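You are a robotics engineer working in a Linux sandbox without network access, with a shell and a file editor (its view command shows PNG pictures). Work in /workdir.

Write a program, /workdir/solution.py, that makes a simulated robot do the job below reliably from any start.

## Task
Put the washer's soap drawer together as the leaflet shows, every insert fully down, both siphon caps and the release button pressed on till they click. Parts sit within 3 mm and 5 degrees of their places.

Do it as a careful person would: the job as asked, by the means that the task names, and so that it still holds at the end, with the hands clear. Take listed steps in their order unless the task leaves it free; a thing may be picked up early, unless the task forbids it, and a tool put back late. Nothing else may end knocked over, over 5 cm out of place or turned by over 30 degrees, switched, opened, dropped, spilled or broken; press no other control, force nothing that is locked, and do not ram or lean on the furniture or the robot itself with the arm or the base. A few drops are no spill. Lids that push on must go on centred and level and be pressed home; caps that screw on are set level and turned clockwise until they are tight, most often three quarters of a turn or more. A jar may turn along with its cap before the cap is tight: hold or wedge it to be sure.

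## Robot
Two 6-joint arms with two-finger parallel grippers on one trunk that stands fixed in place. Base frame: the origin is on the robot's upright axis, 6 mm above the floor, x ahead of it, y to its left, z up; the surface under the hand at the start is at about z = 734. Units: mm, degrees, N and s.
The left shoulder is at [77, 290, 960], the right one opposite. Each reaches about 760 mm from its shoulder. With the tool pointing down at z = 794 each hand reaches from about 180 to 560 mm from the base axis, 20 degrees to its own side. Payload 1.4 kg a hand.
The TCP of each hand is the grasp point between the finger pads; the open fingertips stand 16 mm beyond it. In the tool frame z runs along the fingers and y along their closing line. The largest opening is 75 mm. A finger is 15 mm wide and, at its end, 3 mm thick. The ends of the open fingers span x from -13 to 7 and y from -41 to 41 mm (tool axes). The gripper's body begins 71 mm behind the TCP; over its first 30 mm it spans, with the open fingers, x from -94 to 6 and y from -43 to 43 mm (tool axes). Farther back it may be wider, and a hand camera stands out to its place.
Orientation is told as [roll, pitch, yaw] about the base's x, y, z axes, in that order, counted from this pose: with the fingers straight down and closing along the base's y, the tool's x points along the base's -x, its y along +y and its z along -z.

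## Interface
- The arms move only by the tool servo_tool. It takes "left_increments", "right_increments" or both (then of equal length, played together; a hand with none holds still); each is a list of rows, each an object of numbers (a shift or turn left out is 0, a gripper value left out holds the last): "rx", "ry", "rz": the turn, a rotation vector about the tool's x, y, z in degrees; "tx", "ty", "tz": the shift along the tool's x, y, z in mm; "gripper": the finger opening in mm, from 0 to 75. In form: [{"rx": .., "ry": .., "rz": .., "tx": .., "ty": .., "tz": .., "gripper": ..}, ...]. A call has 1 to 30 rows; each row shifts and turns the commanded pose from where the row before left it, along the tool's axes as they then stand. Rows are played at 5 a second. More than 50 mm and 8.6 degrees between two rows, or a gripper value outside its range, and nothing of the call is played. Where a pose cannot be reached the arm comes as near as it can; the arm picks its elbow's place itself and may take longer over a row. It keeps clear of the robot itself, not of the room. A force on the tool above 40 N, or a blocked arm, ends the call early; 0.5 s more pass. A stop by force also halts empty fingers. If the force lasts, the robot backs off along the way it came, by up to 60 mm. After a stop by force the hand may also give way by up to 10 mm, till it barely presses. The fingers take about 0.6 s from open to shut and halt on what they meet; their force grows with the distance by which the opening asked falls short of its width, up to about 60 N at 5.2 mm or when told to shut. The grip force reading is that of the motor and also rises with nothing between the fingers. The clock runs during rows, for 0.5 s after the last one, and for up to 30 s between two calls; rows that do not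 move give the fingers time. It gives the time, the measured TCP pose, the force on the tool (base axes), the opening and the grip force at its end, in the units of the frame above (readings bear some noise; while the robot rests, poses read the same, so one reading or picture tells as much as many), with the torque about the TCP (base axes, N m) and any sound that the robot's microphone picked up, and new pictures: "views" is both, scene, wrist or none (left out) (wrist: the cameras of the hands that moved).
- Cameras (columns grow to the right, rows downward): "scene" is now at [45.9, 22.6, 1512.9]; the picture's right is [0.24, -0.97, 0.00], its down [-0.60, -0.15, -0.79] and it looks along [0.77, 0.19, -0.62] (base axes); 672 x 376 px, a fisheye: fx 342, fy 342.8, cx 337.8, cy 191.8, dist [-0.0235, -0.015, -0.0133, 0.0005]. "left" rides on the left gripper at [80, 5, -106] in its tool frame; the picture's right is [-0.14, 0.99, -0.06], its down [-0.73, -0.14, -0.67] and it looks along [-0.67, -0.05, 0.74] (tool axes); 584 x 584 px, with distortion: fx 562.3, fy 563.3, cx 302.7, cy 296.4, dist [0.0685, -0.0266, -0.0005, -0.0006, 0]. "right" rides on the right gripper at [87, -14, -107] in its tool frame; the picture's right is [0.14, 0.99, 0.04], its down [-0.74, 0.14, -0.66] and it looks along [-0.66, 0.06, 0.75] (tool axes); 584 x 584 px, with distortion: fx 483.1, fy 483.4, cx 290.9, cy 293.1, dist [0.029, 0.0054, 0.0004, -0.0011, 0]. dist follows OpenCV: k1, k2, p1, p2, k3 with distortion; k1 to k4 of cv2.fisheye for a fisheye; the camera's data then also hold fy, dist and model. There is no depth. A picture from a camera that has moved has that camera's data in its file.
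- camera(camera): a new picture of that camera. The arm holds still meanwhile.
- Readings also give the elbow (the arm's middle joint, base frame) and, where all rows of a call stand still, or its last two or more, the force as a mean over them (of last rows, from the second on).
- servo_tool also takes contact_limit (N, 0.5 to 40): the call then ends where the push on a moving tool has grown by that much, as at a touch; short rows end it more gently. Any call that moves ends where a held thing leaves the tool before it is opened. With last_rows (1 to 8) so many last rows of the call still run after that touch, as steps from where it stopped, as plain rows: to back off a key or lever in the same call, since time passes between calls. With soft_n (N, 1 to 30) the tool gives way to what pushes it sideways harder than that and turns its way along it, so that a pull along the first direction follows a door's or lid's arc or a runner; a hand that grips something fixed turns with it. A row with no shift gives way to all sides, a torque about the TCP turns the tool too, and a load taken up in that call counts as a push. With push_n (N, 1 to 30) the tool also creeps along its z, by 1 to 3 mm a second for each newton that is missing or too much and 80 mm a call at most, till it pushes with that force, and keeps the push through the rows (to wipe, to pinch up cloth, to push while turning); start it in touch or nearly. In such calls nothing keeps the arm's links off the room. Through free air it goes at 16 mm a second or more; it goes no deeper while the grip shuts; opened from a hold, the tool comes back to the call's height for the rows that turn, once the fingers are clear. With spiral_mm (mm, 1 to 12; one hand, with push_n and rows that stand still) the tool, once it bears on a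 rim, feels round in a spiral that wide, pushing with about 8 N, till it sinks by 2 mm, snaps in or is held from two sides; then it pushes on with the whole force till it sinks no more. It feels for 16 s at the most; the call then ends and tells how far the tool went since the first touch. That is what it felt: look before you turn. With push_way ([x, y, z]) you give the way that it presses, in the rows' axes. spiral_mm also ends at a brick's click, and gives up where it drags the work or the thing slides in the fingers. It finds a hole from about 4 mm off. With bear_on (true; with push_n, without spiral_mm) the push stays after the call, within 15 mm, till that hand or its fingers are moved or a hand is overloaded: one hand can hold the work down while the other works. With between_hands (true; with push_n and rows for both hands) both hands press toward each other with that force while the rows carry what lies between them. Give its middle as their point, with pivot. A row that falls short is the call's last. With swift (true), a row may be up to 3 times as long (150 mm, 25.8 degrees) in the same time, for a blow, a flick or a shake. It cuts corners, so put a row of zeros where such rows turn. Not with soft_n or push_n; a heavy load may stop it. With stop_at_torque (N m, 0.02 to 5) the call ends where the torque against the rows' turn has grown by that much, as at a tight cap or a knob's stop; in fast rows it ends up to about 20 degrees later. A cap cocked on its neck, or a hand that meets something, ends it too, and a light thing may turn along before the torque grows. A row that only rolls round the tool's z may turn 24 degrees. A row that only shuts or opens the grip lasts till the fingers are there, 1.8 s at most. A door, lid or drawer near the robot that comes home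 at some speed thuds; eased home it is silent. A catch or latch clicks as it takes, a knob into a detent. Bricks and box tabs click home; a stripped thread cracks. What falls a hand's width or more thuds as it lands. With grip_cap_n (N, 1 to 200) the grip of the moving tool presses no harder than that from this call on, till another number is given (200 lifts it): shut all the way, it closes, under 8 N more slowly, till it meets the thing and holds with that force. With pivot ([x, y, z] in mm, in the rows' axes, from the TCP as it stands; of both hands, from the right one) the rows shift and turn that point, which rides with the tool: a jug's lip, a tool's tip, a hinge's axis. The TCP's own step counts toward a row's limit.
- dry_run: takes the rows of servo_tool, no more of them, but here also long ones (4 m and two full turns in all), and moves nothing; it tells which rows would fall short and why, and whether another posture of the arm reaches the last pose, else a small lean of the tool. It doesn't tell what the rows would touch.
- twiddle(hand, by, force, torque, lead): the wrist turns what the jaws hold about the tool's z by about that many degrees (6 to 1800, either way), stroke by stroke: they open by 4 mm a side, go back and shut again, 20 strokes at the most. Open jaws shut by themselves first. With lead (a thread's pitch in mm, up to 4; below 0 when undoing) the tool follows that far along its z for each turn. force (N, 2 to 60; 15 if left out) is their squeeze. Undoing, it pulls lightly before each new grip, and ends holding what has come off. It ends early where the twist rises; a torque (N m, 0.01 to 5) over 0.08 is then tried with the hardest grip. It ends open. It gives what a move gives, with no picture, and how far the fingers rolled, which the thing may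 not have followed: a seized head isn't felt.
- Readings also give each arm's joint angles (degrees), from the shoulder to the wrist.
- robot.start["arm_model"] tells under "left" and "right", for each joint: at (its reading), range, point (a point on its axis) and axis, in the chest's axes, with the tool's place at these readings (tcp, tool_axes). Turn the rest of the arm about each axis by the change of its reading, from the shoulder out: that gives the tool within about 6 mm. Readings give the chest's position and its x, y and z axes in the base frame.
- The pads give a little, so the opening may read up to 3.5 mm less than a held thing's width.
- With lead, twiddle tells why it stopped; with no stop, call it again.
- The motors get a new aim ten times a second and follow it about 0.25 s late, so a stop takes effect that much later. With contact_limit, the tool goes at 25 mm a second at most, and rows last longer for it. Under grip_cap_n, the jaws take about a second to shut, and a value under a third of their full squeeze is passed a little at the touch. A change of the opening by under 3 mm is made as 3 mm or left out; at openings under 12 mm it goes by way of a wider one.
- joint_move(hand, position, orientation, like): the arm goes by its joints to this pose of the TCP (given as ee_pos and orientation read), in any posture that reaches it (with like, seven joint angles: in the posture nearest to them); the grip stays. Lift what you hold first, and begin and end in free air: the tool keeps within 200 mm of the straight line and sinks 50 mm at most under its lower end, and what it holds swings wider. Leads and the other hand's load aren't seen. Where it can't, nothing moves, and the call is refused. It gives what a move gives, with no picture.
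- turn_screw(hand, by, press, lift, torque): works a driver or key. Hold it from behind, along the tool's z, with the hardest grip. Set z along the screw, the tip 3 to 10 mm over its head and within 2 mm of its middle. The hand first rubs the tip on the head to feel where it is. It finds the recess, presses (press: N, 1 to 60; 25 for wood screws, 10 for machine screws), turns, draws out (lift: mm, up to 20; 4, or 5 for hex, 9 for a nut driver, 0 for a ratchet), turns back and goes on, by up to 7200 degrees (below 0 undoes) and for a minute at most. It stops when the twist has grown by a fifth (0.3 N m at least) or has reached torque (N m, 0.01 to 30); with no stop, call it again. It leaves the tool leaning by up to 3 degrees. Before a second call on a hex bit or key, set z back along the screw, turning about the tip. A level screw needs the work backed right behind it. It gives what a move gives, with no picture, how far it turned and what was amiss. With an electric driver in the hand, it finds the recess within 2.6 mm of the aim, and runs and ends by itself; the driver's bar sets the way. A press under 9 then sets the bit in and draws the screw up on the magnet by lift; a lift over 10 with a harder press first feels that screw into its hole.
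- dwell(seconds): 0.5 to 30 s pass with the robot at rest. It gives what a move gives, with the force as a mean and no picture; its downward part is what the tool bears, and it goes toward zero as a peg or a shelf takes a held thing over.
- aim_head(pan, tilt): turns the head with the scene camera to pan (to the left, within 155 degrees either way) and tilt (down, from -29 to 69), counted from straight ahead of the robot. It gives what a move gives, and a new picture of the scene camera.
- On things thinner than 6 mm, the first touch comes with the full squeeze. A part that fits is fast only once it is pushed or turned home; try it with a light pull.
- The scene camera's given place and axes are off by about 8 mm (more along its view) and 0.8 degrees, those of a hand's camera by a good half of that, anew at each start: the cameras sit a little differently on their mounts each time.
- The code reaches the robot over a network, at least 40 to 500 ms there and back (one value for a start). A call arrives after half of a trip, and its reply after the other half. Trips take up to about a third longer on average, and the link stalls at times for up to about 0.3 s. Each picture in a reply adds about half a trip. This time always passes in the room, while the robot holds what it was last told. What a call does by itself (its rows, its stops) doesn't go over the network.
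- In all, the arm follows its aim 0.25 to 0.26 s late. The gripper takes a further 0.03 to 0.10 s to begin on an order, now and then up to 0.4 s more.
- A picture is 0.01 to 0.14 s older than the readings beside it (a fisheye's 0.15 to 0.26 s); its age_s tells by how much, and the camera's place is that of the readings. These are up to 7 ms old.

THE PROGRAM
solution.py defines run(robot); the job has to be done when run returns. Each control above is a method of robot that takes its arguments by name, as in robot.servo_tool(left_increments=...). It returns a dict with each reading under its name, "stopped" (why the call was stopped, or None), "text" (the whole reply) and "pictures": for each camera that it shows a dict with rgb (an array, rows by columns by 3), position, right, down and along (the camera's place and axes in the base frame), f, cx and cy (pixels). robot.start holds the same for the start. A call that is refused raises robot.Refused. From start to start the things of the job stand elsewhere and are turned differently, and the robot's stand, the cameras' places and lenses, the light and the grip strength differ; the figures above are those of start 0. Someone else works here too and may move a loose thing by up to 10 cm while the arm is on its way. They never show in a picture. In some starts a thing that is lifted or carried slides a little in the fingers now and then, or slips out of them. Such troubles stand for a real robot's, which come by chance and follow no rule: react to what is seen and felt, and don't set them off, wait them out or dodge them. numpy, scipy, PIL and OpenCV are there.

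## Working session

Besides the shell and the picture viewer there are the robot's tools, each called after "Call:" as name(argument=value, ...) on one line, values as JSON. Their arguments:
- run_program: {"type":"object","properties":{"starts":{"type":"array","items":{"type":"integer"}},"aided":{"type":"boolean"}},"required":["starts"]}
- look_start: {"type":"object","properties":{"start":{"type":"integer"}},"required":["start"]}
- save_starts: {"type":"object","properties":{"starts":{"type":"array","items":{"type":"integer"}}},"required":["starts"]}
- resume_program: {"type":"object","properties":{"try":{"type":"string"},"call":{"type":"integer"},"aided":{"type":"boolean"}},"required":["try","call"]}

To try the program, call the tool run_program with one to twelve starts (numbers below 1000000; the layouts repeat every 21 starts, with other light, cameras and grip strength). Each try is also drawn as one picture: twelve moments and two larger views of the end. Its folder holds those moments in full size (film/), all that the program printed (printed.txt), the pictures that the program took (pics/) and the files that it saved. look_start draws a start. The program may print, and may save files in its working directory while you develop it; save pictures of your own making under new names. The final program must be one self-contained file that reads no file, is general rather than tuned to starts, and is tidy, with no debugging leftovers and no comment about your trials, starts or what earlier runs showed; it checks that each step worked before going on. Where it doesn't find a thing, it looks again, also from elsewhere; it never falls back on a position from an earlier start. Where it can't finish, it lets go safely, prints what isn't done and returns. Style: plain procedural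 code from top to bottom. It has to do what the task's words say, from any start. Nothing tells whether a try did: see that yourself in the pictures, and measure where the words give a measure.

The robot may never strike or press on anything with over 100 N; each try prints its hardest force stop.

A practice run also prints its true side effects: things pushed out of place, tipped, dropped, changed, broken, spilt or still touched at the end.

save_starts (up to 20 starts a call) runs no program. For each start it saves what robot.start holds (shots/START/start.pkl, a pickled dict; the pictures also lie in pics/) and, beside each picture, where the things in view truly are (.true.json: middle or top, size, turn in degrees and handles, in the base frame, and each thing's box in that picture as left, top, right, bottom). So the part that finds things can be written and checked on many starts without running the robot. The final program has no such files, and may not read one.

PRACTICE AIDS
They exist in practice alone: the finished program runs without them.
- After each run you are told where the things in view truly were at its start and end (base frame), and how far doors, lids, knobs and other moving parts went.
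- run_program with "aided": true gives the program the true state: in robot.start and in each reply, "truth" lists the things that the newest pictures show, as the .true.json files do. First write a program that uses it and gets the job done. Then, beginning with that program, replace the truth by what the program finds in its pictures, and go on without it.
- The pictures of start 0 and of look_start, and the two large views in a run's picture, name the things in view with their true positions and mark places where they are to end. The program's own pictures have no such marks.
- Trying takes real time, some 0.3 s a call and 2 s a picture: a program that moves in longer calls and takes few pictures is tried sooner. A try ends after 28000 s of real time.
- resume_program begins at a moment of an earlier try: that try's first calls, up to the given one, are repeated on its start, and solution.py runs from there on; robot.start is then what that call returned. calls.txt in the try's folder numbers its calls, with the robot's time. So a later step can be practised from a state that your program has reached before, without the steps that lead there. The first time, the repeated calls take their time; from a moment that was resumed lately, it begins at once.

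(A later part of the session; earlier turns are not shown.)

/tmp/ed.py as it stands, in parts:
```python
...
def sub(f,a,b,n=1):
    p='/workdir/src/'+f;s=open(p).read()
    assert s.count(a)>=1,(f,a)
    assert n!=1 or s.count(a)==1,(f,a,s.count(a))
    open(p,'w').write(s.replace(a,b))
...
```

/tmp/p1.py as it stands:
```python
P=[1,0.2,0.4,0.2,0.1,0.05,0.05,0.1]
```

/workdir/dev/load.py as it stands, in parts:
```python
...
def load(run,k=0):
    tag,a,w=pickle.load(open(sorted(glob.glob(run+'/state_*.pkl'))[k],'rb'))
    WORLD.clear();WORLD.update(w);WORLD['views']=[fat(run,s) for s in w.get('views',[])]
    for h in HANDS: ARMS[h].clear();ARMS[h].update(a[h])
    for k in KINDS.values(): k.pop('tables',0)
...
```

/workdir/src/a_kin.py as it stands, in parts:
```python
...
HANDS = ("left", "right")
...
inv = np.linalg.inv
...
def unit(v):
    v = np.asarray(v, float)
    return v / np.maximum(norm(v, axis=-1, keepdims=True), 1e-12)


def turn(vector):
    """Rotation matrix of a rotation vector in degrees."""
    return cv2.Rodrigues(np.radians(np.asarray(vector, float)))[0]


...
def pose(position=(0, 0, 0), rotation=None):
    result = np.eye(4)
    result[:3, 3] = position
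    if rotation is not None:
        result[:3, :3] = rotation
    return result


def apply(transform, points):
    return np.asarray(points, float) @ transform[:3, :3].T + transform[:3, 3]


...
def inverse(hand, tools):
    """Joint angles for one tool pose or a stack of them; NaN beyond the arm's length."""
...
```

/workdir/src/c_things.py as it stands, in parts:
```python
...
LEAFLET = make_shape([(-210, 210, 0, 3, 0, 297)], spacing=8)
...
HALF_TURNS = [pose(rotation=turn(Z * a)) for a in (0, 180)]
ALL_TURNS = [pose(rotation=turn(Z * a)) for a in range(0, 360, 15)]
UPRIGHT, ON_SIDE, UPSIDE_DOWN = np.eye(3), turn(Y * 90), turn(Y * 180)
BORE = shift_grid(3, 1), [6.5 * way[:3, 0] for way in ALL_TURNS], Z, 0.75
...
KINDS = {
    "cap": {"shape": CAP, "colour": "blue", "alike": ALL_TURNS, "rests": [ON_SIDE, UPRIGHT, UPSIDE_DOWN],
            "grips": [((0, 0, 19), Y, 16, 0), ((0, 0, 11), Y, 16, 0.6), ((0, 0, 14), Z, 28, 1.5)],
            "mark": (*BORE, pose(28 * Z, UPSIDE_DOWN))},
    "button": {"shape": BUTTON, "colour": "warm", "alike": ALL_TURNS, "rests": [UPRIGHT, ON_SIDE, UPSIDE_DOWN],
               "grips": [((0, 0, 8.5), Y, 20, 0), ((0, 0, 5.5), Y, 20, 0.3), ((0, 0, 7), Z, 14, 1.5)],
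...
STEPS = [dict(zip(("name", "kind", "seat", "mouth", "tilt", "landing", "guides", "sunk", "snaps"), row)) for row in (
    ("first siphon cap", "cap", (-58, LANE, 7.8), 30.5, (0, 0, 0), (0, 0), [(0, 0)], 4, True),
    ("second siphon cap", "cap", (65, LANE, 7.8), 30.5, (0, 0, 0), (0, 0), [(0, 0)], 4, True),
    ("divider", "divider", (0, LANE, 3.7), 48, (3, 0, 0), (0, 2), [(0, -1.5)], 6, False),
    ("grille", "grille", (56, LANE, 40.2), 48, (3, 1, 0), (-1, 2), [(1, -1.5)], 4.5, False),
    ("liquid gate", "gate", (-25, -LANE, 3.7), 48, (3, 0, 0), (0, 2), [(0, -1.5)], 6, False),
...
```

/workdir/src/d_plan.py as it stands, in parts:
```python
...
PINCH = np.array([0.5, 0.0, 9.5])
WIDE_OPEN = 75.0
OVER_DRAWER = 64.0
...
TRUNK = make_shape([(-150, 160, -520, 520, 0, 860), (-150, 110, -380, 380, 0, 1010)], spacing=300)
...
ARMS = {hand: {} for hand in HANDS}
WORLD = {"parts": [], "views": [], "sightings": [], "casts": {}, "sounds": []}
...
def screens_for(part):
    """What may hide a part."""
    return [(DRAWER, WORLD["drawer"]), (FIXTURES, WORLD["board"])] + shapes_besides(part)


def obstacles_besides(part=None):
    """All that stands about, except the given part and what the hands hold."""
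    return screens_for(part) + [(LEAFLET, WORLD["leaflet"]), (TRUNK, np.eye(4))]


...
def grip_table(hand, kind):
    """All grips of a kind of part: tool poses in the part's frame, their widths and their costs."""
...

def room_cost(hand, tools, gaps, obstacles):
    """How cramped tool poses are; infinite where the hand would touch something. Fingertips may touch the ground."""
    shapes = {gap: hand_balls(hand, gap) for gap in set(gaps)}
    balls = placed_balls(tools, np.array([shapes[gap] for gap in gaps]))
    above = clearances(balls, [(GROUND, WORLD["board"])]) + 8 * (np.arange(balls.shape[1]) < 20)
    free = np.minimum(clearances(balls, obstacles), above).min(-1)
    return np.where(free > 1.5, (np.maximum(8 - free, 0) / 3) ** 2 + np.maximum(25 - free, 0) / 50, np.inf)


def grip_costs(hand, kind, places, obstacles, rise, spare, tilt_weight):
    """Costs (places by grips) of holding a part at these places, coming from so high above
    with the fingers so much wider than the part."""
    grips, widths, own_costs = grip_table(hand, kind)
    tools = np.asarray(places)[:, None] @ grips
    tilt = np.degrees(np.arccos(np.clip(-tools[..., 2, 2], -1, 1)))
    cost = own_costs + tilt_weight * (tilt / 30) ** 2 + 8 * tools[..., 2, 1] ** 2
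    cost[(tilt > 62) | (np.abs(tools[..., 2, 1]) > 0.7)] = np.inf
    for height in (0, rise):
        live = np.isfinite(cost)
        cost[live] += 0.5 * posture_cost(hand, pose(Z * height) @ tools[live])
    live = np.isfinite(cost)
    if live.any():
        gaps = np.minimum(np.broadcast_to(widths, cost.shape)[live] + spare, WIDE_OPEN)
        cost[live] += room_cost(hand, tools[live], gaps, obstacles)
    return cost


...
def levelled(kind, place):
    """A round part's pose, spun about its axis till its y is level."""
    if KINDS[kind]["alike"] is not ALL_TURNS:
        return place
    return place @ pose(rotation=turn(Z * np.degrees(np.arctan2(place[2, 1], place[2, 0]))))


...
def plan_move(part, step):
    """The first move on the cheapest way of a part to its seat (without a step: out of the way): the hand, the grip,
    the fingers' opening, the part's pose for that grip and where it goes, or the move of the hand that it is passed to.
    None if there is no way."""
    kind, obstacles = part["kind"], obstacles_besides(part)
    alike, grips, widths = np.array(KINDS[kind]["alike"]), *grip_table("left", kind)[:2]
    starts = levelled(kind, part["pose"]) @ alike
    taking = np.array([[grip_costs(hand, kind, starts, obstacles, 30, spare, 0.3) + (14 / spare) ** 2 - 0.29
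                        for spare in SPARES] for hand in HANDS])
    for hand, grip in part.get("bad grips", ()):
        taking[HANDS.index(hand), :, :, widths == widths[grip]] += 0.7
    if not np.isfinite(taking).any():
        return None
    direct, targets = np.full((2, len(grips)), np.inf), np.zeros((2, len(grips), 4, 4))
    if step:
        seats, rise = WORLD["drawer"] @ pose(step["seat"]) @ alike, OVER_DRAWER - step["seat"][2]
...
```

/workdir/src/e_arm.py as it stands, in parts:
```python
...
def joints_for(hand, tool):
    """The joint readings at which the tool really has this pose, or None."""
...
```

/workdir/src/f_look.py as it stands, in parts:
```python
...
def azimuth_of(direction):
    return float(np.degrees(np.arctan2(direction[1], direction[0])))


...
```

```bash
cd /workdir && cat src/i_insert.py; cat dev/sum.sh dev/load.py dev/p1.py dev/x_a.py dev/tail.py dev/ed.py
```

```text
# ---------------------------------------------------------------------------
# Putting a held part into the drawer
# ---------------------------------------------------------------------------
def shows_drawer(view, point):
    """Whether a hand's view shows the drawer about where it should be. If so the view's pose is mended by it,
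    most exactly about the given point."""
    hidden = np.any([view["range"] < 0] + [covered(view, *held) for held in shapes_in_hands()], 0)
    bare, expected = dict(view, range=view["range"] * ~hidden), WORLD["drawer"]
    shifts = shift_grid(9, 0.7, *view["pose"][:3, :2].T)
    scores = score_shifts(bare, STATION, expected, shifts, 4, 700)
    guess = shifted(expected, shifts[np.argmax(scores * (1 - 0.02 * norm(shifts, axis=1)))])
    fits = [fit_edges([bare], STATION, start, trust([1] * 3 + [0.2] * 3), (7, 5, 3, 2), shapes_besides(), expected, point)
            for start in (guess, expected)]
    fit = max(fits, key=lambda choice: choice["score"] - 0.01 * norm(difference(choice["pose"], expected, point)[:3]))
    play_in_blocks = trust([0.4, 0.2, 0.1, 0.05, 0.05, 0.1], expected[:3, :3])
    fit = fit_edges([bare], DRAWER, fit["pose"], play_in_blocks, (2, 1.5, 1.5), shapes_besides(), pivot=point)
    log("  drawer", view["camera"], fit["score"], fit["count"], difference(fit["pose"], expected, point))
    keep("drawer", view, fit)
    if fit["score"] < 0.42 or fit["count"] < 50:
        return False
    mend(view, expected, fit["pose"])
    return True


def find_drawer_again(robot, hand):
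    """Find the board with the head, and with a free hand the drawer, which can slide between its blocks."""
    overview(robot)
    view = look_at(robot, hand, apply(WORLD["drawer"], 25 * Z), [-25 * SIDE[hand]], 330, 60)
    shifts = np.vstack([shift_grid(6, 2) - WORLD["board"][:3, 0] * slide for slide in range(0, 120, 8)])
    guess = shifted(WORLD["board"], shifts[score_shifts(view, DRAWER, WORLD["board"], shifts, 5, 400).argmax()])
    fit = search_about(view, DRAWER, guess, 24, 6)
    log("drawer again", fit["score"], difference(fit["pose"], WORLD["drawer"], WORLD["drawer"][:3, 3]))
    if fit["score"] < 0.42:
        raise Trouble("the drawer is no longer between its blocks")
    step = difference(fit["pose"], WORLD["drawer"], WORLD["drawer"][:3, 3]) * (1, 1, 0, 0, 0, 1)
    move = nudged(np.eye(4), step, WORLD["drawer"][:3, 3])
    WORLD["drawer"] = move @ WORLD["drawer"]
    for part in WORLD["parts"]:
        if part.get("done"):
            part["pose"] = move @ part["pose"]


def watch(robot, holder, point):
    """Bring the free hand to where its camera sees a point of the other from the side. Tells whether it can."""
    watcher, balls = other_hand(holder), balls_at(holder, ARMS[holder]["q"])
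    balls = np.vstack([balls + (0, 0, height, 0) for height in (-50, 0, 30)])
    azimuths = azimuth_of(tool_now(holder)[:3, 1]) + np.array([-15, 15, 165, 195])
    try:
        travel(robot, watcher, view_joints(watcher, point - 45 * Z, azimuths, 250, 50, 75, balls)[0], WIDE_OPEN, False)
    except Trouble:
        return False
    return True


def views_of(robot, cameras, point):
    """Those views of these hands that show the drawer."""
    return [view for view in [hand_view(robot, camera) for camera in cameras] if shows_drawer(view, point)]


def take_aim(robot, cameras, radius):
    """See how the part in the first of these hands stands to the drawer. Tells whether the drawer is there."""
    hand = cameras[0]
    part = ARMS[hand]["held"]
    check_hold(hand)
    views = views_of(robot, cameras, apply(tool_now(hand) @ part["in_hand"], 5 * Z))
    if views and not see_in_hand(hand, views, radius):
        raise Trouble(f"the {part['kind']} is not to be seen in the hand")
    return bool(views)


def misplacement(hand, seat):
    """Shift and turn of the held part from its seat, along the drawer's axes."""
    miss = difference(tool_now(hand) @ ARMS[hand]["held"]["in_hand"], seat, seat[:3, 3])
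    return (miss.reshape(2, 3) @ WORLD["drawer"][:3, :3]).ravel()


def tool_for(hand, seat, offset):
    """The tool pose at which the held part is so far shifted and turned from its seat."""
    step = (np.reshape(offset, (2, 3)) @ WORLD["drawer"][:3, :3].T).ravel()
    return nudged(seat, step, seat[:3, 3]) @ inv(ARMS[hand]["held"]["in_hand"])


def line_up(robot, hand, step, seat):
    """Bring the held part just over the mouth of its seat. Gives the hands that see it; none if the drawer is gone."""
    part = ARMS[hand]["held"]
    entry = np.r_[step["landing"], step["mouth"] - step["seat"][2], step["tilt"]]
    come_over(robot, hand, tool_for(hand, seat, entry), OVER_DRAWER - step["mouth"])
    cameras = [hand] + [other_hand(hand)] * watch(robot, hand, apply(tool_now(hand) @ part["in_hand"], 10 * Z))
    for radius in (7, 3):
        if not take_aim(robot, cameras, radius):
            return []
        goal, miss = tool_for(hand, seat, entry), misplacement(hand, seat) - entry
        if norm(miss[:3] - 8 * Z) > 7 or norm(miss[3:5]) > 2 or radius > 3:
            arc = point_slopes(hand, PINCH)[:3, 1]
            go_straight(robot, hand, shifted(goal, 8 * arc / arc[2]), 7)
        settle(robot, hand, goal, part["in_hand"][:3, 3], radius / 4, lowered=True)
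        log("lined up", wrist_change(hand, goal, part["in_hand"][:3, 3], True)[1], misplacement(hand, seat) - entry)
    return cameras


def lean_on(robot, hand, bearing, force):
    """Let the shoulder bear down by so many degrees beyond its friction, while the held part exerts a force."""
    arm = ARMS[hand]
    aim = arm["q"] + lead_for(hand, SHOULDER) + lead_for_force(hand, arm["held"]["in_hand"][:3, 3], force) + bearing * SHOULDER
    aim[1] -= lead_for_force(hand, arm["held"]["in_hand"][:3, 3], force * Z)[1]
    play(robot, hand, list(np.linspace(arm["aim"], aim, int(np.abs(aim - arm["aim"])[3:].max()) + 2)[1:]) + [aim])


def land(robot, hand, step, seat):
    """Lower the part by the shoulder till it bears on something. Gives that bearing, or None if the part has sunk in."""
    depth, bearing, now = step["mouth"] - step["seat"][2], 1.1, misplacement(hand, seat)
    for _ in range(9):
        before = now
        lean_on(robot, hand, bearing, -2 * Z * (now[2] < depth + 2.5))
        now = misplacement(hand, seat)
        log("  land", bearing, now - (0, 0, depth, 0, 0, 0), ARMS[hand]["force"])
        if now[2] < depth - step["sunk"]:
            return None
        if before[2] - now[2] < 1:
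            if ARMS[hand]["force"][2] > 2.5 or bearing > 1.7:
                break
            bearing += 0.35
    return bearing


def feel_in(robot, cameras, step, seat):
    """Land the part on the mouth of its seat. While it sits on the rim, see where it is, and push it the way
    it has to go, harder till it slides. Tells whether it has sunk into its seat."""
    hand, depth, guides = cameras[0], step["mouth"] - step["seat"][2], list(step["guides"])
    for looks_left in range(3 + len(guides), -1, -1):
        bearing = land(robot, hand, step, seat)
        if bearing is None or not looks_left or not take_aim(robot, cameras, 3):
            break
        start = misplacement(hand, seat)
        entered = start[2] < depth and not step["snaps"]
        way = (guides[0] if entered else step["landing"]) - start[:2]
        guides = guides[1:] or guides if entered else guides
        log("  on rim", start - (0, 0, depth, 0, 0, 0))
        if norm(way) > 7 + norm(step["landing"]) * 1.3 or abs(start[5]) > 2.5 and not step["snaps"]:
            break
        for force in (2.5, 3.7, 4.9) if entered else (1.3, 1.9, 2.6, 3.4, 4.3):
            lean_on(robot, hand, bearing, WORLD["drawer"][:3, :2] @ unit(way) * force - 2 * Z)
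            now = misplacement(hand, seat)
            log("  feel", force, now - (0, 0, depth, 0, 0, 0), ARMS[hand]["force"])
            if start[2] - now[2] > 2.5 or (now - start)[:2] @ unit(way) > norm(way) + 0.5 + force / 2:
                break
    return bearing is None and norm(misplacement(hand, seat)[:2]) < 4.5


def has_snapped():
    return bool(WORLD["sounds"]) and WORLD["sounds"][-1] != "pop"


def push_home(robot, hand, step, seat):
    """Push the part down its seat, harder while it does not move. Tells whether it got home."""
    arm, force, now = ARMS[hand], 0.0, misplacement(hand, seat)
    for _ in range(30):
        before = now
        q = joints_for(hand, tool_for(hand, seat, (0, 0, max(now[2] - np.clip(now[2], 3, 10), -4), 0, 0, 0)))
        if q is None:
            break
        aim = q + lead_for(hand, q - arm["q"], slow=True) + lead_for_force(hand, arm["held"]["in_hand"][:3, 3], -force * Z)
        play(robot, hand, list(np.linspace(arm["aim"], aim, 4)[1:]) + [aim])
        now = misplacement(hand, seat)
        log("  push", force, now, arm["force"], arm["gap"])
        if before[2] - now[2] < 1.5 or now[2] < 0.5:
            force += 4
        if has_snapped() or force > (33 if step["snaps"] else 16 if now[2] > 0.5 else 8):
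            break
    relax(robot, hand)
    log("relaxed", misplacement(hand, seat))
    return has_snapped() if step["snaps"] else misplacement(hand, seat)[2] < 4.5


def is_seated(robot, cameras, part, step, seat):
    """Look whether a part that was pushed home and let go sits fully down."""
    views = views_of(robot, cameras, seat[:3, 3] + 30 * Z)
    fit = track(part, views, seat, trust([0.3, 0.3, 3, 0.4, 0.4, 0.3]), np.outer(np.arange(-2, 50, 0.7), Z)) if views else None
    log("RESULT", step["name"], fit and fit["merit"], fit and difference(fit["pose"], seat, fit["pivot"]), WORLD["sounds"])
    if step["snaps"]:
        return has_snapped()
    if fit and fit["merit"] > 0.3:
        part["pose"] = fit["pose"]
    elif not inspect(robot, part):
        raise lose(part)
    miss = difference(part["pose"], seat, apply(seat, KINDS[part["kind"]]["shape"]["middle"]))
    return norm(miss[:3]) < 2.7 and angle_between(part["pose"][:3, 2], Z) < 4


def insert(robot, hand, step, target):
    """Put the held part in its seat and let go of it."""
    part, in_drawer = ARMS[hand]["held"], inv(WORLD["drawer"]) @ target
    for _ in range(5):
        seat = WORLD["drawer"] @ in_drawer
        cameras = line_up(robot, hand, step, seat)
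        WORLD["sounds"].clear()
        if not cameras:
            find_drawer_again(robot, other_hand(hand))
        elif feel_in(robot, cameras, step, seat) and push_home(robot, hand, step, seat):
            let_go(robot, hand, 8)
            if not is_seated(robot, cameras, part, step, seat):
                raise Trouble(f"the {step['name']} is not fully down")
            part.update(pose=seat, done=True)
            return
        else:
            lift(robot, hand, OVER_DRAWER - step["seat"][2] - misplacement(hand, seat)[2])
    raise Trouble(f"the {step['name']} does not go in")


#!/bin/bash
# sum.sh [runprefix] : brief summary of a batch
p=${1:-$(ls -d /workdir/runs/* | tail -1 | xargs basename | cut -d_ -f1)}
for d in /workdir/runs/${p}_*; do echo "== $(basename $d) plans $(grep -c PLAN $d/log.txt) lineups $(( $(grep -c 'lined up' $d/log.txt)/2 )) rims $(grep -c "on rim" $d/log.txt) results $(grep -c RESULT $d/log.txt)"; grep -E "${2:-TROUBLE|!! }" $d/log.txt | grep -v "None \['heard: snap'\]" | cut -c1-170; done
exec(open('/workdir/dev/v.py').read())
import zlib
def log(*a):
    if VERB: print(*[round(float(x),2) if isinstance(x,(float,np.floating)) else x for x in a])
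def keep(*a): pass
VERB=1
np.set_printoptions(precision=1,suppress=True,linewidth=200)
def picfiles(run):
    return sorted([f for f in glob.glob(run+'/pics/*.png') if '/000_' not in f],key=lambda f:int(os.path.basename(f).split('_')[0]))
def fat(run,s):
    f=picfiles(run)[s['pic']-1];p=json.load(open(f[:-3]+'json'))
    v=make_view(dict(position=[0,0,0],right=X,down=Y,along=Z,f=1,cx=0,cy=0,rgb=cv2.imread(f)[:,:,::-1].copy()))
    v.update({k:x for k,x in s.items() if k!='range'})
    v['range']=np.frombuffer(zlib.decompress(s['range'][1]),np.float32).reshape(s['range'][2]).copy();return v
def load(run,k=0):
    tag,a,w=pickle.load(open(sorted(glob.glob(run+'/state_*.pkl'))[k],'rb'))
    WORLD.clear();WORLD.update(w);WORLD['views']=[fat(run,s) for s in w.get('views',[])]
    for h in HANDS: ARMS[h].clear();ARMS[h].update(a[h])
    for k in KINDS.values(): k.pop('tables',0)
NAME={'cap':'blue siphon cap','button':'orange release button','divider':'grey divider','gate':'green liquid gate','grille':'blue grille','strainer':'yellow strainer','panel':'front panel'}
def truths(run):
    T={}
    for r in pickle.load(open(run+'/replies.pkl','rb')):
        for t in r[3].get('truth',[]) or []: T[(t['name'],tuple(np.round(np.array(t.get('centre',t.get('top')))/8)))]=t
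    return list(T.values())
def true_parts(run):
    T=truths(run);d=[t for t in T if t['name']=='soap drawer'][0]
    D=pose(d['centre'],turn(Z*d['yaw']))@pose((-11.5,0,-24));M=WORLD['board']@inv(D);out=[]
    for k in NAME:
        for t in T:
            if t['name']==NAME[k]: out.append((k,apply(M,t['centre']),t))
    return out
exec(open('/workdir/dev/v.py').read())
COST=[0]
def log(*a): COST.append(a[-1])
NAME={'cap':'blue siphon cap','button':'orange release button','divider':'grey divider','gate':'green liquid gate','grille':'blue grille','strainer':'yellow strainer','panel':'front panel'}
def tpose(t,kind):
    S=KINDS[kind]['shape'];R=turn(Z*t['yaw'])@turn(Y*(t['tilt'] if t['tilt']>80 else 0))
    return pose(t['centre'],R)@pose(-(S['points'].min(0)+S['points'].max(0))/2)
def tl(T): return '%+3.0f'%(np.degrees(np.arcsin(T[2,0])))
def setup(s):
    T=[t for c in ['scene','left','right'] for t in json.load(open(f'shots/{s}/pics/000_{c}.true.json'))['things']]
    T=list({tuple(t['centre']):t for t in T}.values());d=[t for t in T if t['name']=='soap drawer']
    if not d: return
    D=pose(d[0]['centre'],turn(Z*d[0]['yaw']))@pose((-11.5,0,-24));WORLD.update(drawer=D,board=D,leaflet=D@pose((100,230,-12),turn(X*-25)))
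    WORLD['parts']=[{'kind':k,'pose':tpose(t,k)} for k in NAME for t in T if t['name']==NAME[k]]
    st=pickle.load(open(f'shots/{s}/start.pkl','rb'))
    for h in HANDS: ARMS[h].update(offsets=np.zeros(6),mount=inv(read_pose(st,h))@make_view(st['pictures'][h])['pose'])
    return 1
if __name__=='__main__':
  for s in map(int,sys.argv[1:]):
    if not setup(s): continue
    print('==',s)
    for step in STEPS:
        ps=[p for p in WORLD['parts'] if p['kind']==step['kind'] and 'done' not in p]
        if not ps: continue
        p=ps[0];out=[];t=time.time()
        for k in range(5):
            m=plan_move(p,step);G=grip_table('left',p['kind'])
            if m is None: out.append('NONE');break
            out.append('%s c%.1f w%d o%d %s>%s e%.0f'%(m['hand'][0],COST[-1],G[1][m['grip']],m['opening'],tl(m['start']@G[0][m['grip']]),tl(m['target']@G[0][m['grip']]),inverse(m['hand'],m['target']@G[0][m['grip']])[2]))
            P=m['target']
            if not m['final']:
                zt=P[:3,2];zt=np.sign(zt[2])*Z if abs(zt[2])>.7 else unit(zt*(1,1,0));S=KINDS[p['kind']]['shape']
                P=resting(S,apply(P,S['points'].mean(0)),turn_onto(P[:3,2],zt)@P[:3,:3])
            p['pose']=P
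            if m['final']:break
        p['done']=1;p['pose']=WORLD['drawer']@pose(step['seat']);print('  ',step['kind'],' | '.join(out),'%.1fs'%(time.time()-t))
ONLY=None
def resume(robot,tag):
    for a in ARMS.values(): a.setdefault('mend',(np.zeros(3),np.zeros(6)))
    names=[s['name'] for s in STEPS]
    for n in ONLY or range(names.index(tag),8): do_step(robot,STEPS[n])

import pickle,time,faulthandler,traceback,zlib
np.set_printoptions(precision=1,suppress=True,linewidth=200)
RESUME=None;DEV={'calls':0,'pics':0,'t':0,'replies':[],'kept':[],'wait':0}
def log(*a):
    print('%d/%d'%(DEV['calls'],DEV['pics']),*[round(float(x),2) if isinstance(x,(float,np.floating)) else x for x in a],file=DEV['log'],flush=True)
def slim(x):
    if isinstance(x,dict) and 'gx' in x:
        return {k:(('z',zlib.compress(v.tobytes()),v.shape) if k=='range' else v) for k,v in x.items() if k not in('gx','gy','rgb','maps','blur','colours','ballot')}
    if isinstance(x,(list,tuple)): return type(x)(slim(y) for y in x)
    return x
def keep(tag,*a):
    DEV['kept'].append(pickle.loads(pickle.dumps((tag,DEV['calls'])+tuple(slim(x) for x in a))))
def checkpoint(tag):
    log('checkpoint',tag)
    pickle.dump((tag,ARMS,{k:slim(v) for k,v in WORLD.items()}),open('state_%04d.pkl'%DEV['calls'],'wb'))
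_make_view=make_view
def make_view(picture):
    return dict(_make_view(picture),pic=picture.get('pic',0))
class Proxy:
    def __init__(s,r): s.r=r;s.start=r.start;s.Refused=r.Refused
    def __getattr__(s,name):
        def call(**kw):
            faulthandler.dump_traceback_later(400,exit=True,file=DEV['log'])
            if DEV['calls']>3500 or time.time()-DEV['t0']>3600: raise SystemError('budget')
            t=time.time();DEV['calls']+=1;r=getattr(s.r,name)(**kw);DEV['wait']+=time.time()-t
            for p in r.get('pictures',{}).values(): DEV['pics']+=1;p['pic']=DEV['pics']
            DEV['t']=r.get('time_s',DEV['t'])
            DEV['replies'].append((name,{h:ARMS[h].get('aim') for h in HANDS},[k for k in kw],{k:v for k,v in r.items() if k not in('pictures',)}))
            snd=[l for l in r.get('text','').splitlines() if 'sound' in l.lower() or 'heard' in l.lower()]
            if r.get('stopped') or snd: log('!!',r.get('stopped'),snd)
            return r
        return call
_run=run
def run(robot):
    DEV.update(log=open('log.txt','w'),t0=time.time())
    faulthandler.dump_traceback_later(400,exit=True,file=DEV['log'])
    try:
        if RESUME:
            tag,a,w=pickle.loads(RESUME);w['views']=[];WORLD.update(w)
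            for h in HANDS: ARMS[h].update(a[h])
            resume(Proxy(robot),tag)
        else: _run(Proxy(robot))
    except Exception: print(traceback.format_exc()[-900:])
    finally:
        faulthandler.cancel_dump_traceback_later()
        pickle.dump(DEV['replies'],open('replies.pkl','wb'));pickle.dump(DEV['kept'],open('kept.pkl','wb'))
        print('calls %d pics %d sim %.0f real %.0f wait %.0f'%(DEV['calls'],DEV['pics'],DEV['t'],time.time()-DEV['t0'],DEV['wait']))
import re
def sub(f,a,b,n=1):
    p='/workdir/src/'+f;s=open(p).read()
    assert s.count(a)>=1,(f,a)
    assert n!=1 or s.count(a)==1,(f,a,s.count(a))
    open(p,'w').write(s.replace(a,b))
def func(f,name,text):
    p='/workdir/src/'+f;s=open(p).read()
    m=re.search(r'^def '+name+r'\(.*?(?=^\S|\Z)',s,re.S|re.M);assert m,name
    open(p,'w').write(s[:m.start()]+(text.strip('\n')+'\n\n\n' if text.strip() else '')+s[m.end():])
```

```bash
cd /workdir && cat src/g_find.py
```

```text
# ---------------------------------------------------------------------------
# Finding the parts: roughly by their colours, exactly by their edges
# ---------------------------------------------------------------------------
# Middle and spread of log(red / green) and log(blue / green), with the drawer counted as grey.
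COLOURS = [("blue", -0.6, 0.43, 0.28, 0.14), ("warm", 0.68, -0.95, 0.13, 0.3), ("warm", 0.22, -1.3, 0.13, 0.3),
           ("green", -0.48, -0.68, 0.2, 0.15), ("grey", 0.03, -0.04, 0.07, 0.08),
           ("ground", -0.22, -0.14, 0.07, 0.09), ("ground", 0.28, -0.39, 0.1, 0.12)]


def tints(rgb):
    levels = np.log(rgb + np.float32(3))
    return levels[..., ::2] - levels[..., 1:2]


def learn_casts(views):
    """Each camera's colour cast, from the white drawer."""
    points = apply(WORLD["drawer"], shift_grid(45, 8) * (2, 1, 0) + 40 * Z)
    for camera in {view["camera"] for view in views}:
        pixels = [pick_pixels(view["rgb"], project(view, points[in_sight(view, points)]))
                  for view in views if view["camera"] == camera]
        WORLD["casts"][camera] = np.median(tints(np.vstack(pixels)), 0)


def has_colour(view, colour):
    if "colours" not in view:
        a, b = np.moveaxis(tints(view["rgb"]) - WORLD["casts"][view["camera"]], -1, 0)
        view["colours"] = np.argmin([((a - a0) / sa) ** 2 + ((b - b0) / sb) ** 2 + 2 * float(np.log(sa * sb))
                                     for _, a0, b0, sa, sb in COLOURS], 0).astype(np.uint8)
    return np.array([entry[0] == colour for entry in COLOURS])[view["colours"]]


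def covered(view, shape, place):
    """The pixels that a shape covers, with a margin."""
    mask, points = np.zeros(view["range"].shape, np.uint8), apply(place, shape["points"])
    points = points[apply(inv(view["pose"]), points)[:, 2] > 20]
    if len(points):
        cv2.fillConvexPoly(mask, cv2.convexHull(project(view, points).astype(np.int32)), 1)
    return cv2.dilate(mask, np.ones((3, 3), np.uint8), iterations=1 if view["fisheye"] else 4) > 0


def beyond_table(view):
    """The pixels that show the room round the table."""
    top = cv2.erode(has_colour(view, "ground").astype(np.uint8), np.ones((5, 5), np.uint8))
    patches = [patch for patch in cv2.findContours(top, cv2.RETR_EXTERNAL, cv2.CHAIN_APPROX_SIMPLE)[0]
               if cv2.contourArea(patch) > 0.01 * top.size]
    return cv2.fillConvexPoly(top * 0, cv2.convexHull(np.vstack(patches)), 1) == 0 if patches else top < 0


def votes(view, part, place=None):
    """For each pixel 1 if it may show the part, -1 if it does not, and 0 if something known is in the way.
    With the part's rough pose, only what stands before it is in the way."""
    kind = KINDS[part["kind"]]
    matching, unknown = has_colour(view, kind["colour"]), view["range"] < FAR
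    if place is None:
        unknown |= covered(view, LEAFLET, WORLD["leaflet"]) | beyond_table(view)
    known = [(DRAWER, WORLD["drawer"], "grey")] + [(KINDS[other["kind"]]["shape"], other["pose"], KINDS[other["kind"]]["colour"])
                                                   for other in others_than(part)]
    for shape, where, colour in known:
        before = place is None or blocked(shape, apply(inv(where), view["pose"][:3, 3]),
                                          apply(inv(where) @ place, kind["shape"]["filling"])).any()
        unknown |= covered(view, shape, where) & np.where(matching, colour == kind["colour"], before)
    return cv2.GaussianBlur(np.where(unknown, 0, np.where(matching, 1, -1)).astype(np.float32), (0, 0), 1)


def singled_out(view, part, ballot):
    """A view with the votes for a part, and with only the edges next to that part's colour."""
    near = cv2.dilate(has_colour(view, KINDS[part["kind"]]["colour"]).astype(np.uint8), np.ones((9, 9), np.uint8))
    weight = (0.05 + 0.95 * cv2.GaussianBlur(near.astype(np.float32), (0, 0), 1))[..., None]
    return dict(view, gx=view["gx"] * weight, gy=view["gy"] * weight, ballot=ballot, blur=None)


def likely_spots(part, views, ballots, count=3):
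    """Points above the ground that have the part's colour in all views, the best first."""
    shape = KINDS[part["kind"]]["shape"]
    grid = np.stack(np.meshgrid(np.arange(170, 800, 5.0), np.arange(-600, 600, 5.0), [0.0], indexing="ij"), -1)[:, :, 0]
    grid[..., 2] = ground_height(grid)
    layers = [sum(pick_pixels(ballot, project(view, grid + height * Z)) for view, ballot in zip(views, ballots))
              for height in np.arange(5, shape["size"][2], 15)]
    merit, spots = ndimage.gaussian_filter(np.square(np.maximum(layers, 0)).sum(0), norm(shape["size"]) / 25), []
    for _ in range(count):
        if merit.max() > 0.01:
            spots.append(grid.reshape(-1, 3)[merit.argmax()])
            merit[norm(grid - spots[-1], axis=-1) < 0.4 * norm(shape["size"]) + 10] = 0
    return spots


def magnification(view, point):
    return view["focal"][0] / norm(view["pose"][:3, 3] - point)


def best_shift(shape, place, shifts, views, reluctance=0.0):
    """The best agreement of edges and colour over these shifts of a pose, and the pose that has it."""
    filling, scores = apply(place, shape["filling"][:30]) + shifts[:, None], -reluctance * norm(shifts, axis=1)
    for view in views:
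        blur = 2.5 * max(magnification(view, place[:3, 3]), 1.3)
        blur = view["blur"] if abs((view["blur"] or 0) - blur) < 1.5 else int(blur + 0.5)
        scores += (score_shifts(view, shape, place, shifts, blur, 70)
                   + 0.4 * pick_pixels(view["ballot"], project(view, filling)).mean(1))
    return scores.max(), shifted(place, shifts[scores.argmax()])


def colour_share(part, place, views, screens):
    """How much of a part at this pose has the part's colour, where it is in sight."""
    kind, hits = KINDS[part["kind"]], []
    points = apply(place, kind["shape"]["filling"])
    for view in views:
        hits += list(pick_pixels(has_colour(view, kind["colour"]), project(view, points[in_sight(view, points, screens)])))
    return np.sum(hits) / (len(hits) + 1)


def fit_part(part, views, place, belief, reaches=(7, 5, 3, 2, 1.5), expected=None, pivot=None):
    """An edge fit of a part, with a merit that also counts its colour."""
    screens = screens_for(part)
    fit = fit_edges(views, KINDS[part["kind"]]["shape"], place, belief, reaches, screens, expected, pivot)
    fit["merit"] = fit["score"] * min(colour_share(part, fit["pose"], views, screens) / 0.85, 1)
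    return fit


def leaning_guess(shape, place, views):
    """Tip a pose about, step by step, while that improves it."""
    shifts = np.vstack([shift_grid(5, 2.5) + height * Z for height in (-5, -2.5, 0, 2.5, 5)])
    score = -np.inf
    for angle in (10, 10, 10, 5, 5, 2.5):
        for axis in (X, -X, Y, -Y, Z, -Z):
            guess = best_shift(shape, nudged(place, np.r_[0, 0, 0, angle * axis], apply(place, shape["middle"])), shifts, views)
            score, place = max((score, place), guess, key=lambda choice: choice[0])
    return place


def fit_on_ground(part, views, place, belief):
    """A fit of a part whose merit is less if it lies in the ground or hovers over it."""
    fit = fit_part(part, views, place, belief)
    points = apply(inv(WORLD["board"]) @ fit["pose"], KINDS[part["kind"]]["shape"]["points"])
    fit["merit"] *= np.interp(box_distance(GROUND["boxes"], points).min(), (-6, -3, 5, 15), (0.75, 1, 1, 0.85))
    return fit


def pose_near(part, spot, views):
    """The best fit of a part that lies about this spot in any way."""
    kind = KINDS[part["kind"]]
    shape, size = kind["shape"], norm(kind["shape"]["size"])
    shifts, firsts, seconds = shift_grid(8 + size / 6, 1.5 + size / 60), [], []
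    for rest in kind["rests"]:
        span = 360 // len(kind["alike"]) if abs(rest[2, 2]) > 0.9 else 360
        guesses = [best_shift(shape, resting(shape, spot, turn(Z * yaw) @ rest), shifts, views)
                   for yaw in np.arange(0, span, 15 if size < 50 else 7.5 if rest is UPRIGHT else 12)]
        guesses.sort(key=lambda guess: -guess[0])
        firsts.append(guesses[0][1])
        seconds += [guess for _, guess in guesses if norm(turn_vector(guess @ inv(firsts[-1]))) > 25][:1]
    fits = [fit_on_ground(part, views, guess, trust([5, 5, 1, 0.3, 0.3, 8])) for guess in firsts + seconds]
    best = max(fits, key=lambda fit: fit["merit"])
    for guess in firsts if best["merit"] < 0.55 else ():
        fit = fit_on_ground(part, views, leaning_guess(shape, guess, views), trust([4] * 6))
        best = fit if fit["merit"] > best["merit"] + 0.06 else best
    return best


def right_way_round(part, place, views, evidence=0.0):
    """A part's pose with its dark mark on the side where the views show it, and how sure that is."""
    if "mark" not in KINDS[part["kind"]]:
        return place, np.inf
    mark, around, inward, shade, turn_over = KINDS[part["kind"]]["mark"]
    for sign, side in ((1, place), (-1, place @ turn_over)):
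        for view in views:
            sight = apply(side, np.mean(mark, 0)) - view["pose"][:3, 3]
            facing = unit(sight) @ side[:3, :3] @ inward
            if facing * 9 * view["focal"][0] / norm(sight) > 5 and in_sight(view, apply(side, mark), screens_for(part)).all():
                exact = fit_part(part, [view], side, trust([2, 2, 2, 0.1, 0.1, 0.1]), (3, 2))["pose"]
                dark, light = (np.median(pick_pixels(view["rgb"], project(view, apply(exact, points))).mean(-1))
                               for points in (mark, around))
                log("   end", sign, facing, dark / (light + 1))
                evidence += sign * facing * np.clip((shade - dark / (light + 1)) / (0.6 - 0.6 * shade), -1.2, 2)
    return place if evidence >= 0 else place @ turn_over, abs(evidence)


def locate(part, views):
    """Search these views for a part. Gives the best fit, or None."""
    ballots, best = [votes(view, part) for view in views], None
    for spot in likely_spots(part, views, ballots):
        near = spot + shift_grid(20, 10) + 15 * Z
        sharpness = [in_sight(view, near, screens_for(part)).mean() ** 2 * magnification(view, spot) for view in views]
        some = [index for index in np.argsort(sharpness)[::-1][:3] if sharpness[index] > 0.05]
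        if some:
            fit = pose_near(part, spot, [singled_out(views[index], part, ballots[index]) for index in some])
            log("   spot", part["kind"], spot, np.array(some), fit["merit"], fit["score"])
            best = fit if best is None or fit["merit"] > best["merit"] else best
            if best["merit"] > 0.4:
                break
    if best is None or best["merit"] < 0.2:
        return None
    best["pose"], best["sureness"] = right_way_round(part, best["pose"], views)
    return best


def track(part, views, place, belief, shifts, turns=((0, 0, 0),), pivot=None):
    """Fit a part that is near this pose, by about one of the shifts and turns."""
    shape, views = KINDS[part["kind"]]["shape"], [singled_out(view, part, votes(view, part, place)) for view in views]
    pivot = apply(place, shape["middle"]) if pivot is None else pivot
    guesses = [best_shift(shape, nudged(place, np.r_[0, 0, 0, angles], pivot), shifts, views, 0.005) for angles in turns]
    guesses.sort(key=lambda guess: -guess[0])
    fits = [fit_part(part, views, guess, belief, expected=place, pivot=pivot) for _, guess in guesses[:2] + [(0, place)]]
    fit = max(fits, key=lambda choice: choice["merit"] - 0.005 * norm(difference(choice["pose"], place, pivot)[:3]))
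    keep("track", part["kind"], views, fit, place, belief, shifts, turns, pivot, WORLD["parts"], WORLD["drawer"])
    return fit


def track_lying(part, views, height_doubt):
    """Fit a part that lies about where it was seen last."""
    tilted = np.abs(part["pose"][2, :3]).max() < 0.995 and abs(part["pose"][2, 2]) > 0.1
    belief = trust([4, 4, height_doubt] + [3 if tilted else 0.2] * 2 + [5])
    return track(part, views, part["pose"], belief, shift_grid(12, 1.2), np.outer((-6, 0, 6), Z))


def mend(view, place, found):
    """Mend the poses of a hand's view and of its arm, knowing the true place of a thing that the view has at found."""
    arm, tool = ARMS[view["camera"]], model_tool(view["camera"], view["q"])
    view["pose"] = place @ inv(found) @ view["pose"]
    arm["mend"] = tool[:3, 3], difference(view["pose"] @ inv(arm["mount"]), tool, tool[:3, 3])


def shapes_in_hands():
    return [(KINDS[arm["held"]["kind"]]["shape"], tool_now(hand) @ arm["held"]["in_hand"])
            for hand, arm in ARMS.items() if arm["held"]]


def registered(view):
    """A hand's view, its pose mended by what it shows of the drawer and the board."""
    pivot = at_height(view, view["centre"] * (1, 0.6), WORLD["board"][2, 3])[0]
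    fit = fit_edges([view], STATION, WORLD["board"], trust([2] * 3 + [0.3] * 3), (7, 5, 3, 2, 1.5),
                    shapes_besides() + shapes_in_hands(), pivot=pivot)
    log("  registered", fit["score"], fit["count"], difference(fit["pose"], WORLD["board"], pivot))
    if fit["score"] > 0.5 and fit["count"] > 100:
        mend(view, WORLD["board"], fit["pose"])
    return view


def best_look(robot, target, azimuths, distance, elevation=58):
    """Look at a point with the hand that can do it best."""
    choices = {hand: view_joints(hand, target, azimuths, distance, elevation, 80) for hand in HANDS}
    hand = min(HANDS, key=lambda hand: choices[hand][1] + norm(tool_now(hand)[:3, 3] - target) / 600)
    travel(robot, hand, choices[hand][0], WIDE_OPEN)
    return registered(hand_view(robot, hand))


def inspect(robot, part):
    """Look closely at a part whose pose is known roughly. Tells whether it is there."""
    shape, views = KINDS[part["kind"]]["shape"], []
    azimuths, elevation = range(0, 360, 15), 58
    if part["pose"][2, 2] > 0.9 and shape["size"][0] < 0.2 * shape["size"][1]:
        azimuths, elevation = azimuth_of(part["pose"][:3, 0]) + np.array([-30, 0, 30, 150, 180, 210]), 50
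    for _ in range(3):
        if part["sureness"] < 1 and abs(part["pose"][2, 2]) < 0.5:
            azimuths, elevation = azimuth_of(part["pose"][:3, 2]) + np.array([0, 180]) + (0, 25, -25)[len(views)], 45
        views.append(best_look(robot, apply(part["pose"], shape["middle"]), azimuths, 170 + norm(shape["size"]) / 2, elevation))
        fit = track_lying(part, views, 0.7)
        if fit["merit"] < 0.5:
            fit = max([fit, locate(part, views) or fit], key=lambda choice: choice["merit"])
        log("inspect", part["kind"], fit["merit"], difference(fit["pose"], part["pose"], fit["pivot"]))
        if fit["merit"] > 0.33:
            part["pose"], part["sureness"] = right_way_round(part, fit["pose"], views, part["sureness"] * ("sureness" not in fit))
            if part["sureness"] > 0.5 and (fit["merit"] > 0.5 or len(views) > 1):
                return True
        azimuths = azimuth_of(views[-1]["pose"][:3, 2]) + np.array([-70, 70])
    return fit["merit"] > 0.33


def search_for(robot, part):
    """Look for a part where the head sees its colour and where it was last, then all over the board."""
    head, views = overview(robot), []
    spots = likely_spots(part, [head], [votes(head, part)]) + [part[key] for key in ("last",) if key in part]
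    stops = [(spot, azimuth, 300, 65) for spot in spots for azimuth in (-40, 40)]
    stops += [(apply(WORLD["board"], (*target, 25)), azimuth + 15, distance + 40, elevation + 10)
              for _, target, azimuth, distance, elevation in TOUR]
    for target, azimuth, distance, elevation in stops:
        views = views[-3:] + [best_look(robot, target, [azimuth], distance, elevation)]
        fit = locate(part, [head] + views)
        if fit and fit["merit"] > 0.33:
            part.update(pose=fit["pose"], sureness=fit["sureness"])
            if inspect(robot, part):
                return
            part["pose"] = None
    raise Trouble(f"the {part['kind']} is not to be found")


def find_parts(robot):
    """Find all parts in the views of the survey, the larger of each colour first."""
    views = WORLD.pop("views")
    learn_casts(views)
    views = [registered(view) if view["camera"] in HANDS else view for view in views]
    for kind in ("grille", "strainer", "gate", "panel", "divider", "cap", "cap", "button"):
        part = {"kind": kind, "pose": None}
        WORLD["parts"].append(part)
        fit = locate(part, views)
        if fit and fit["merit"] > 0.33:
            part.update(pose=fit["pose"], sureness=fit["sureness"])
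        else:
            search_for(robot, part)
```

```bash
cd /workdir && ls runs/019_start4 runs/019_start8 | head -60; cat dev/v.py | head -30; cat > /tmp/q1.py <<'E'
exec(open('/workdir/dev/load.py').read())
for run,k in (('runs/019_start4',0),('runs/019_start8',0)):
    load(run,k)
    B=WORLD['board'];print(run,'board',B[:3,3],azimuth_of(B[:3,0]),'leaflet',apply(inv(B),WORLD['leaflet'][:3,3]),azimuth_of(WORLD['leaflet'][:3,0]))
    for p in WORLD['parts']:
        m=apply(p['pose'],KINDS[p['kind']]['shape']['middle'])
        print(p['kind'],m,apply(inv(B),m),'z axis',p['pose'][:3,2].round(2),round(azimuth_of(p['pose'][:3,2])))
    print({h:ARMS[h]['offsets'] for h in HANDS})
E
python /tmp/q1.py
```

```text
runs/019_start4:
calls.txt
film
film.png
kept.pkl
log.txt
pics
printed.txt
replies.pkl
solution.py
state_0029.pkl
state_0047.pkl
state_0076.pkl
state_0097.pkl
state_0102.pkl
state_0134.pkl
state_0155.pkl
state_0196.pkl
state_0220.pkl
state_0224.pkl
state_0226.pkl
state_0228.pkl
state_0230.pkl
state_0232.pkl
state_0234.pkl
state_0236.pkl

runs/019_start8:
calls.txt
film
film.png
kept.pkl
log.txt
pics
printed.txt
replies.pkl
solution.py
state_0029.pkl
state_0049.pkl
state_0069.pkl
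state_0109.pkl
state_0111.pkl
state_0113.pkl
state_0115.pkl
state_0117.pkl
state_0119.pkl
state_0121.pkl
state_0123.pkl
import sys,os,time;sys.path.insert(0,'/workdir/dev')
from lib import *
for f in sorted(glob.glob('/workdir/src/*.py')): exec(compile(open(f).read(),f,'exec'))
def draw(view,items,scale=1,crop=None,flip=True):
    im=bright(np.clip(view['rgb'],0,255));im=cv2.resize(im,None,fx=scale,fy=scale,interpolation=cv2.INTER_CUBIC)
    allp=[]
    for k,(shape,place) in enumerate(items):
        own,_=outline(shape,apply(inv(place),view['pose'][:3,3]));P=apply(place,own);px=project(view,P);ok=in_sight(view,P)
        px=(px+.5)*scale-.5;allp.append(px)
        for p in px[ok]: cv2.circle(im,tuple((p*16).round().astype(int)),14 if scale>1 else 8,[(255,0,0),(0,255,0),(255,255,0),(255,0,255),(0,255,255)][k%5],-1,cv2.LINE_AA,4)
    if crop:
        c=np.clip((allp[0].min(0)+allp[0].max(0))/2-crop/2,0,np.array(im.shape[1::-1])-crop).astype(int);im=im[c[1]:c[1]+crop,c[0]:c[0]+crop]
    return np.ascontiguousarray(im[::-1,::-1] if flip and not view['fisheye'] else im)
def rectify(view,T,o,u,v,w,h,s=5,grid=10):
    a,b=np.meshgrid(np.arange(w*s)/s,np.arange(h*s)/s)
    uv=project(view,apply(T,np.array(o)+a[...,None]*u+b[...,None]*v)).astype(np.float32)
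    im=cv2.remap(view['raw'] if 'raw' in view else view['rgb'],uv,None,cv2.INTER_CUBIC).astype(float)
    im=np.clip((im-np.percentile(im,1))*255/(np.percentile(im,99.7)-np.percentile(im,1)),0,255).astype(np.uint8)
    im[::grid*s,::s]=(255,0,0);im[::s,::grid*s]=(255,0,0)
    return im
runs/019_start4 board [484.7 -40.  748.9] -98.24774109759544 leaflet [ 76.5 198.7  -1.4] -102.00435486667253
grille [ 488.5 -292.3  760.9] [249.2  39.9  12. ] z axis [-0.  0.  1.] 92
strainer [ 393.3 -374.2  779.8] [343.9 -42.5  30.9] z axis [0. 0. 1.] 4
gate [579.8 151.1 780.3] [-202.7   66.7   31.4] z axis [-0.  0.  1.] 137
panel [506.  248.  781.8] [-288.   -20.3   32.9] z axis [-0.  0.  1.] 113
divider [491.8 201.7 780.2] [-240.2  -27.6   31.3] z axis [-0.  0.  1.] 162
cap [671.6 199.9 757.2] [-264.2  150.6    8.3] z axis [ 0.1  1.  -0. ] 82
cap [ 637.4 -227.9  751.5] [164.1 178.1   2.6] z axis [ 0. -0. -1.] -12
button [ 346.2 -317.8  747. ] [294.8 -97.2  -1.8] z axis [-1.   0.1  0. ] 176
{'left': array([-1.8, -0. ,  0.6, -3.9, -1.4,  0.7]), 'right': array([-2.6,  0.5,  1.1,  2.8,  1.3, -3.4])}
runs/019_start8 board [ 503.3 -189.5  749.3] -97.6272457456657 leaflet [ 23.9 218.   -6. ] -100.01250910560388
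grille [ 583.4 -523.   761.1] [319.9 123.6  11.8] z axis [-0.  0.  1.] 106
strainer [ 398.2 -401.6  779.2] [224.1 -76.1  29.9] z axis [-0. -0.  1.] -156
gate [611.5  43.5 780.7] [-245.3   76.3   31.4] z axis [-0.  0.  1.] 135
panel [587.6 141.7 782.1] [-339.5   39.6   32.8] z axis [-0. -0.  1.] -146
divider [491.3  50.3 780.6] [-236.1  -43.8   31.3] z axis [-0. -0.  1.] -176
cap [ 712.5 -203.9  745.2] [-13.5 209.2  -4.1] z axis [ 0.3 -0.9 -0. ] -70
cap [ 506.7 -543.1  757.2] [350.   50.2   7.9] z axis [0.7 0.7 0. ] 42
button [ 395.9 -460.7  756. ] [283.  -70.5   6.7] z axis [-0.  0.  1.] 97
{'left': array([ 0.3, -0.1, -0.3,  1.9, -4.4,  0.9]), 'right': array([-0.7, -0.1, -0.1,  4.6, -1.3, -0.9])}
```

```bash
cd /workdir && cp -r src /tmp/src_bak5 && cat > /tmp/e1.py <<'E'
exec(open('/workdir/dev/ed.py').read())
sub('d_plan.py','''def room_cost(hand, tools, gaps, obstacles):''','''def straddling(tools, spare):
    """Where tools stand while their fingers are so much wider than the part. If the closing line slopes, the lower
    finger goes no deeper than it will be when shut, and from above the fingertips lie evenly on both sides."""
    across, result = unit(tools[..., :3, 1] * (1, 1, 0)), tools.copy()
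    result[..., :3, 3] -= (FINGERTIP - PINCH[2]) * across * (across * tools[..., :3, 2]).sum(-1, keepdims=True)
    result[..., 2, 3] += spare / 2 * np.abs(tools[..., 2, 1])
    return result


def room_cost(hand, tools, gaps, obstacles):''')
sub('d_plan.py','''WIDE_OPEN = 75.0''','''FINGERTIP = 16.0
WIDE_OPEN = 75.0''')
sub('d_plan.py',"+ 8 * tools[..., 2, 1] ** 2","+ 200 / spare * tools[..., 2, 1] ** 2")
sub('d_plan.py',"np.abs(tools[..., 2, 1]) > 0.7)","np.abs(tools[..., 2, 1]) > 0.68)")
sub('d_plan.py',"room_cost(hand, tools[live], gaps, obstacles)","room_cost(hand, straddling(tools[live], spare), gaps, obstacles)")
sub('d_plan.py','''    """All that stands about, except the given part and what the hands hold."""
    return screens_for(part) + [(LEAFLET, WORLD["leaflet"]), (TRUNK, np.eye(4))]''','''    """All that stands about, except the given part, what the hands hold and the foot of the leaflet's stand."""
    return screens_for(part) + [(LEAFLET, WORLD["leaflet"] @ pose(30 * Z)), (TRUNK, np.eye(4))]''')
sub('d_plan.py','''    starts = levelled(kind, part["pose"]) @ alike
''','''    starts = levelled(kind, part["pose"]) @ (FINE_TURNS if KINDS[kind]["alike"] is ALL_TURNS else alike)
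''')
sub('c_things.py','''ALL_TURNS = [pose(rotation=turn(Z * a)) for a in range(0, 360, 15)]
''','''FINE_TURNS = [pose(rotation=turn(Z * a)) for a in range(0, 360, 5)]
ALL_TURNS = FINE_TURNS[::3]
''')
E
python /tmp/e1.py; cat > /tmp/q2.py <<'E'
exec(open('/workdir/dev/load.py').read())
for run,k,i in (('runs/019_start4',0,5),('runs/019_start8',0,5),('runs/019_start4',-1,5)):
    load(run,k)
    p=WORLD['parts'][i];t=time.time();m=plan_move(p,STEPS[0]);print(run,p['pose'][:3,3],time.time()-t)
    if m:
        T=m['start']@grip_table('left','cap')[0][m['grip']]
        print(m['hand'],m['opening'],m['final'],m['grip']//144,'closing tilt',np.degrees(np.arcsin(T[2,1])),'x tilt',np.degrees(np.arcsin(T[2,0])),inverse(m['hand'],T),joints_for(m['hand'],T))
E
python /tmp/q2.py
```

```text
  plan cost 14.16
runs/019_start4 [669.8 186.  757.2] 5.622004270553589
left 42.0 False 0 closing tilt 29.9999911418775 x tilt -37.79874508714613 [   0.8   75.7   42.8   39.4  -48.7 -101. ] [   2.2   76.8   41.4   43.1  -47.4 -100.9]
  plan cost 16.11
runs/019_start8 [ 707.8 -190.7  745.3] 4.535040855407715
right 42.0 False 0 closing tilt -34.99997685989047 x tilt -4.155507665045381 [ 8.7 73.9 48.2 24.1 11.2 99. ] [ 9.6 73.8 49.  18.7 12.4 99.7]
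  plan cost 26.89
runs/019_start4 [693.3 175.3 746.5] 5.045088529586792
left 28.0 False 0 closing tilt 29.999869718533613 x tilt 0.16080451255004025 [-13.   75.2  43.4  31.4  -1.4 -92.7] [-11.4  77.   40.2  36.6  -0.2 -92.9]
```

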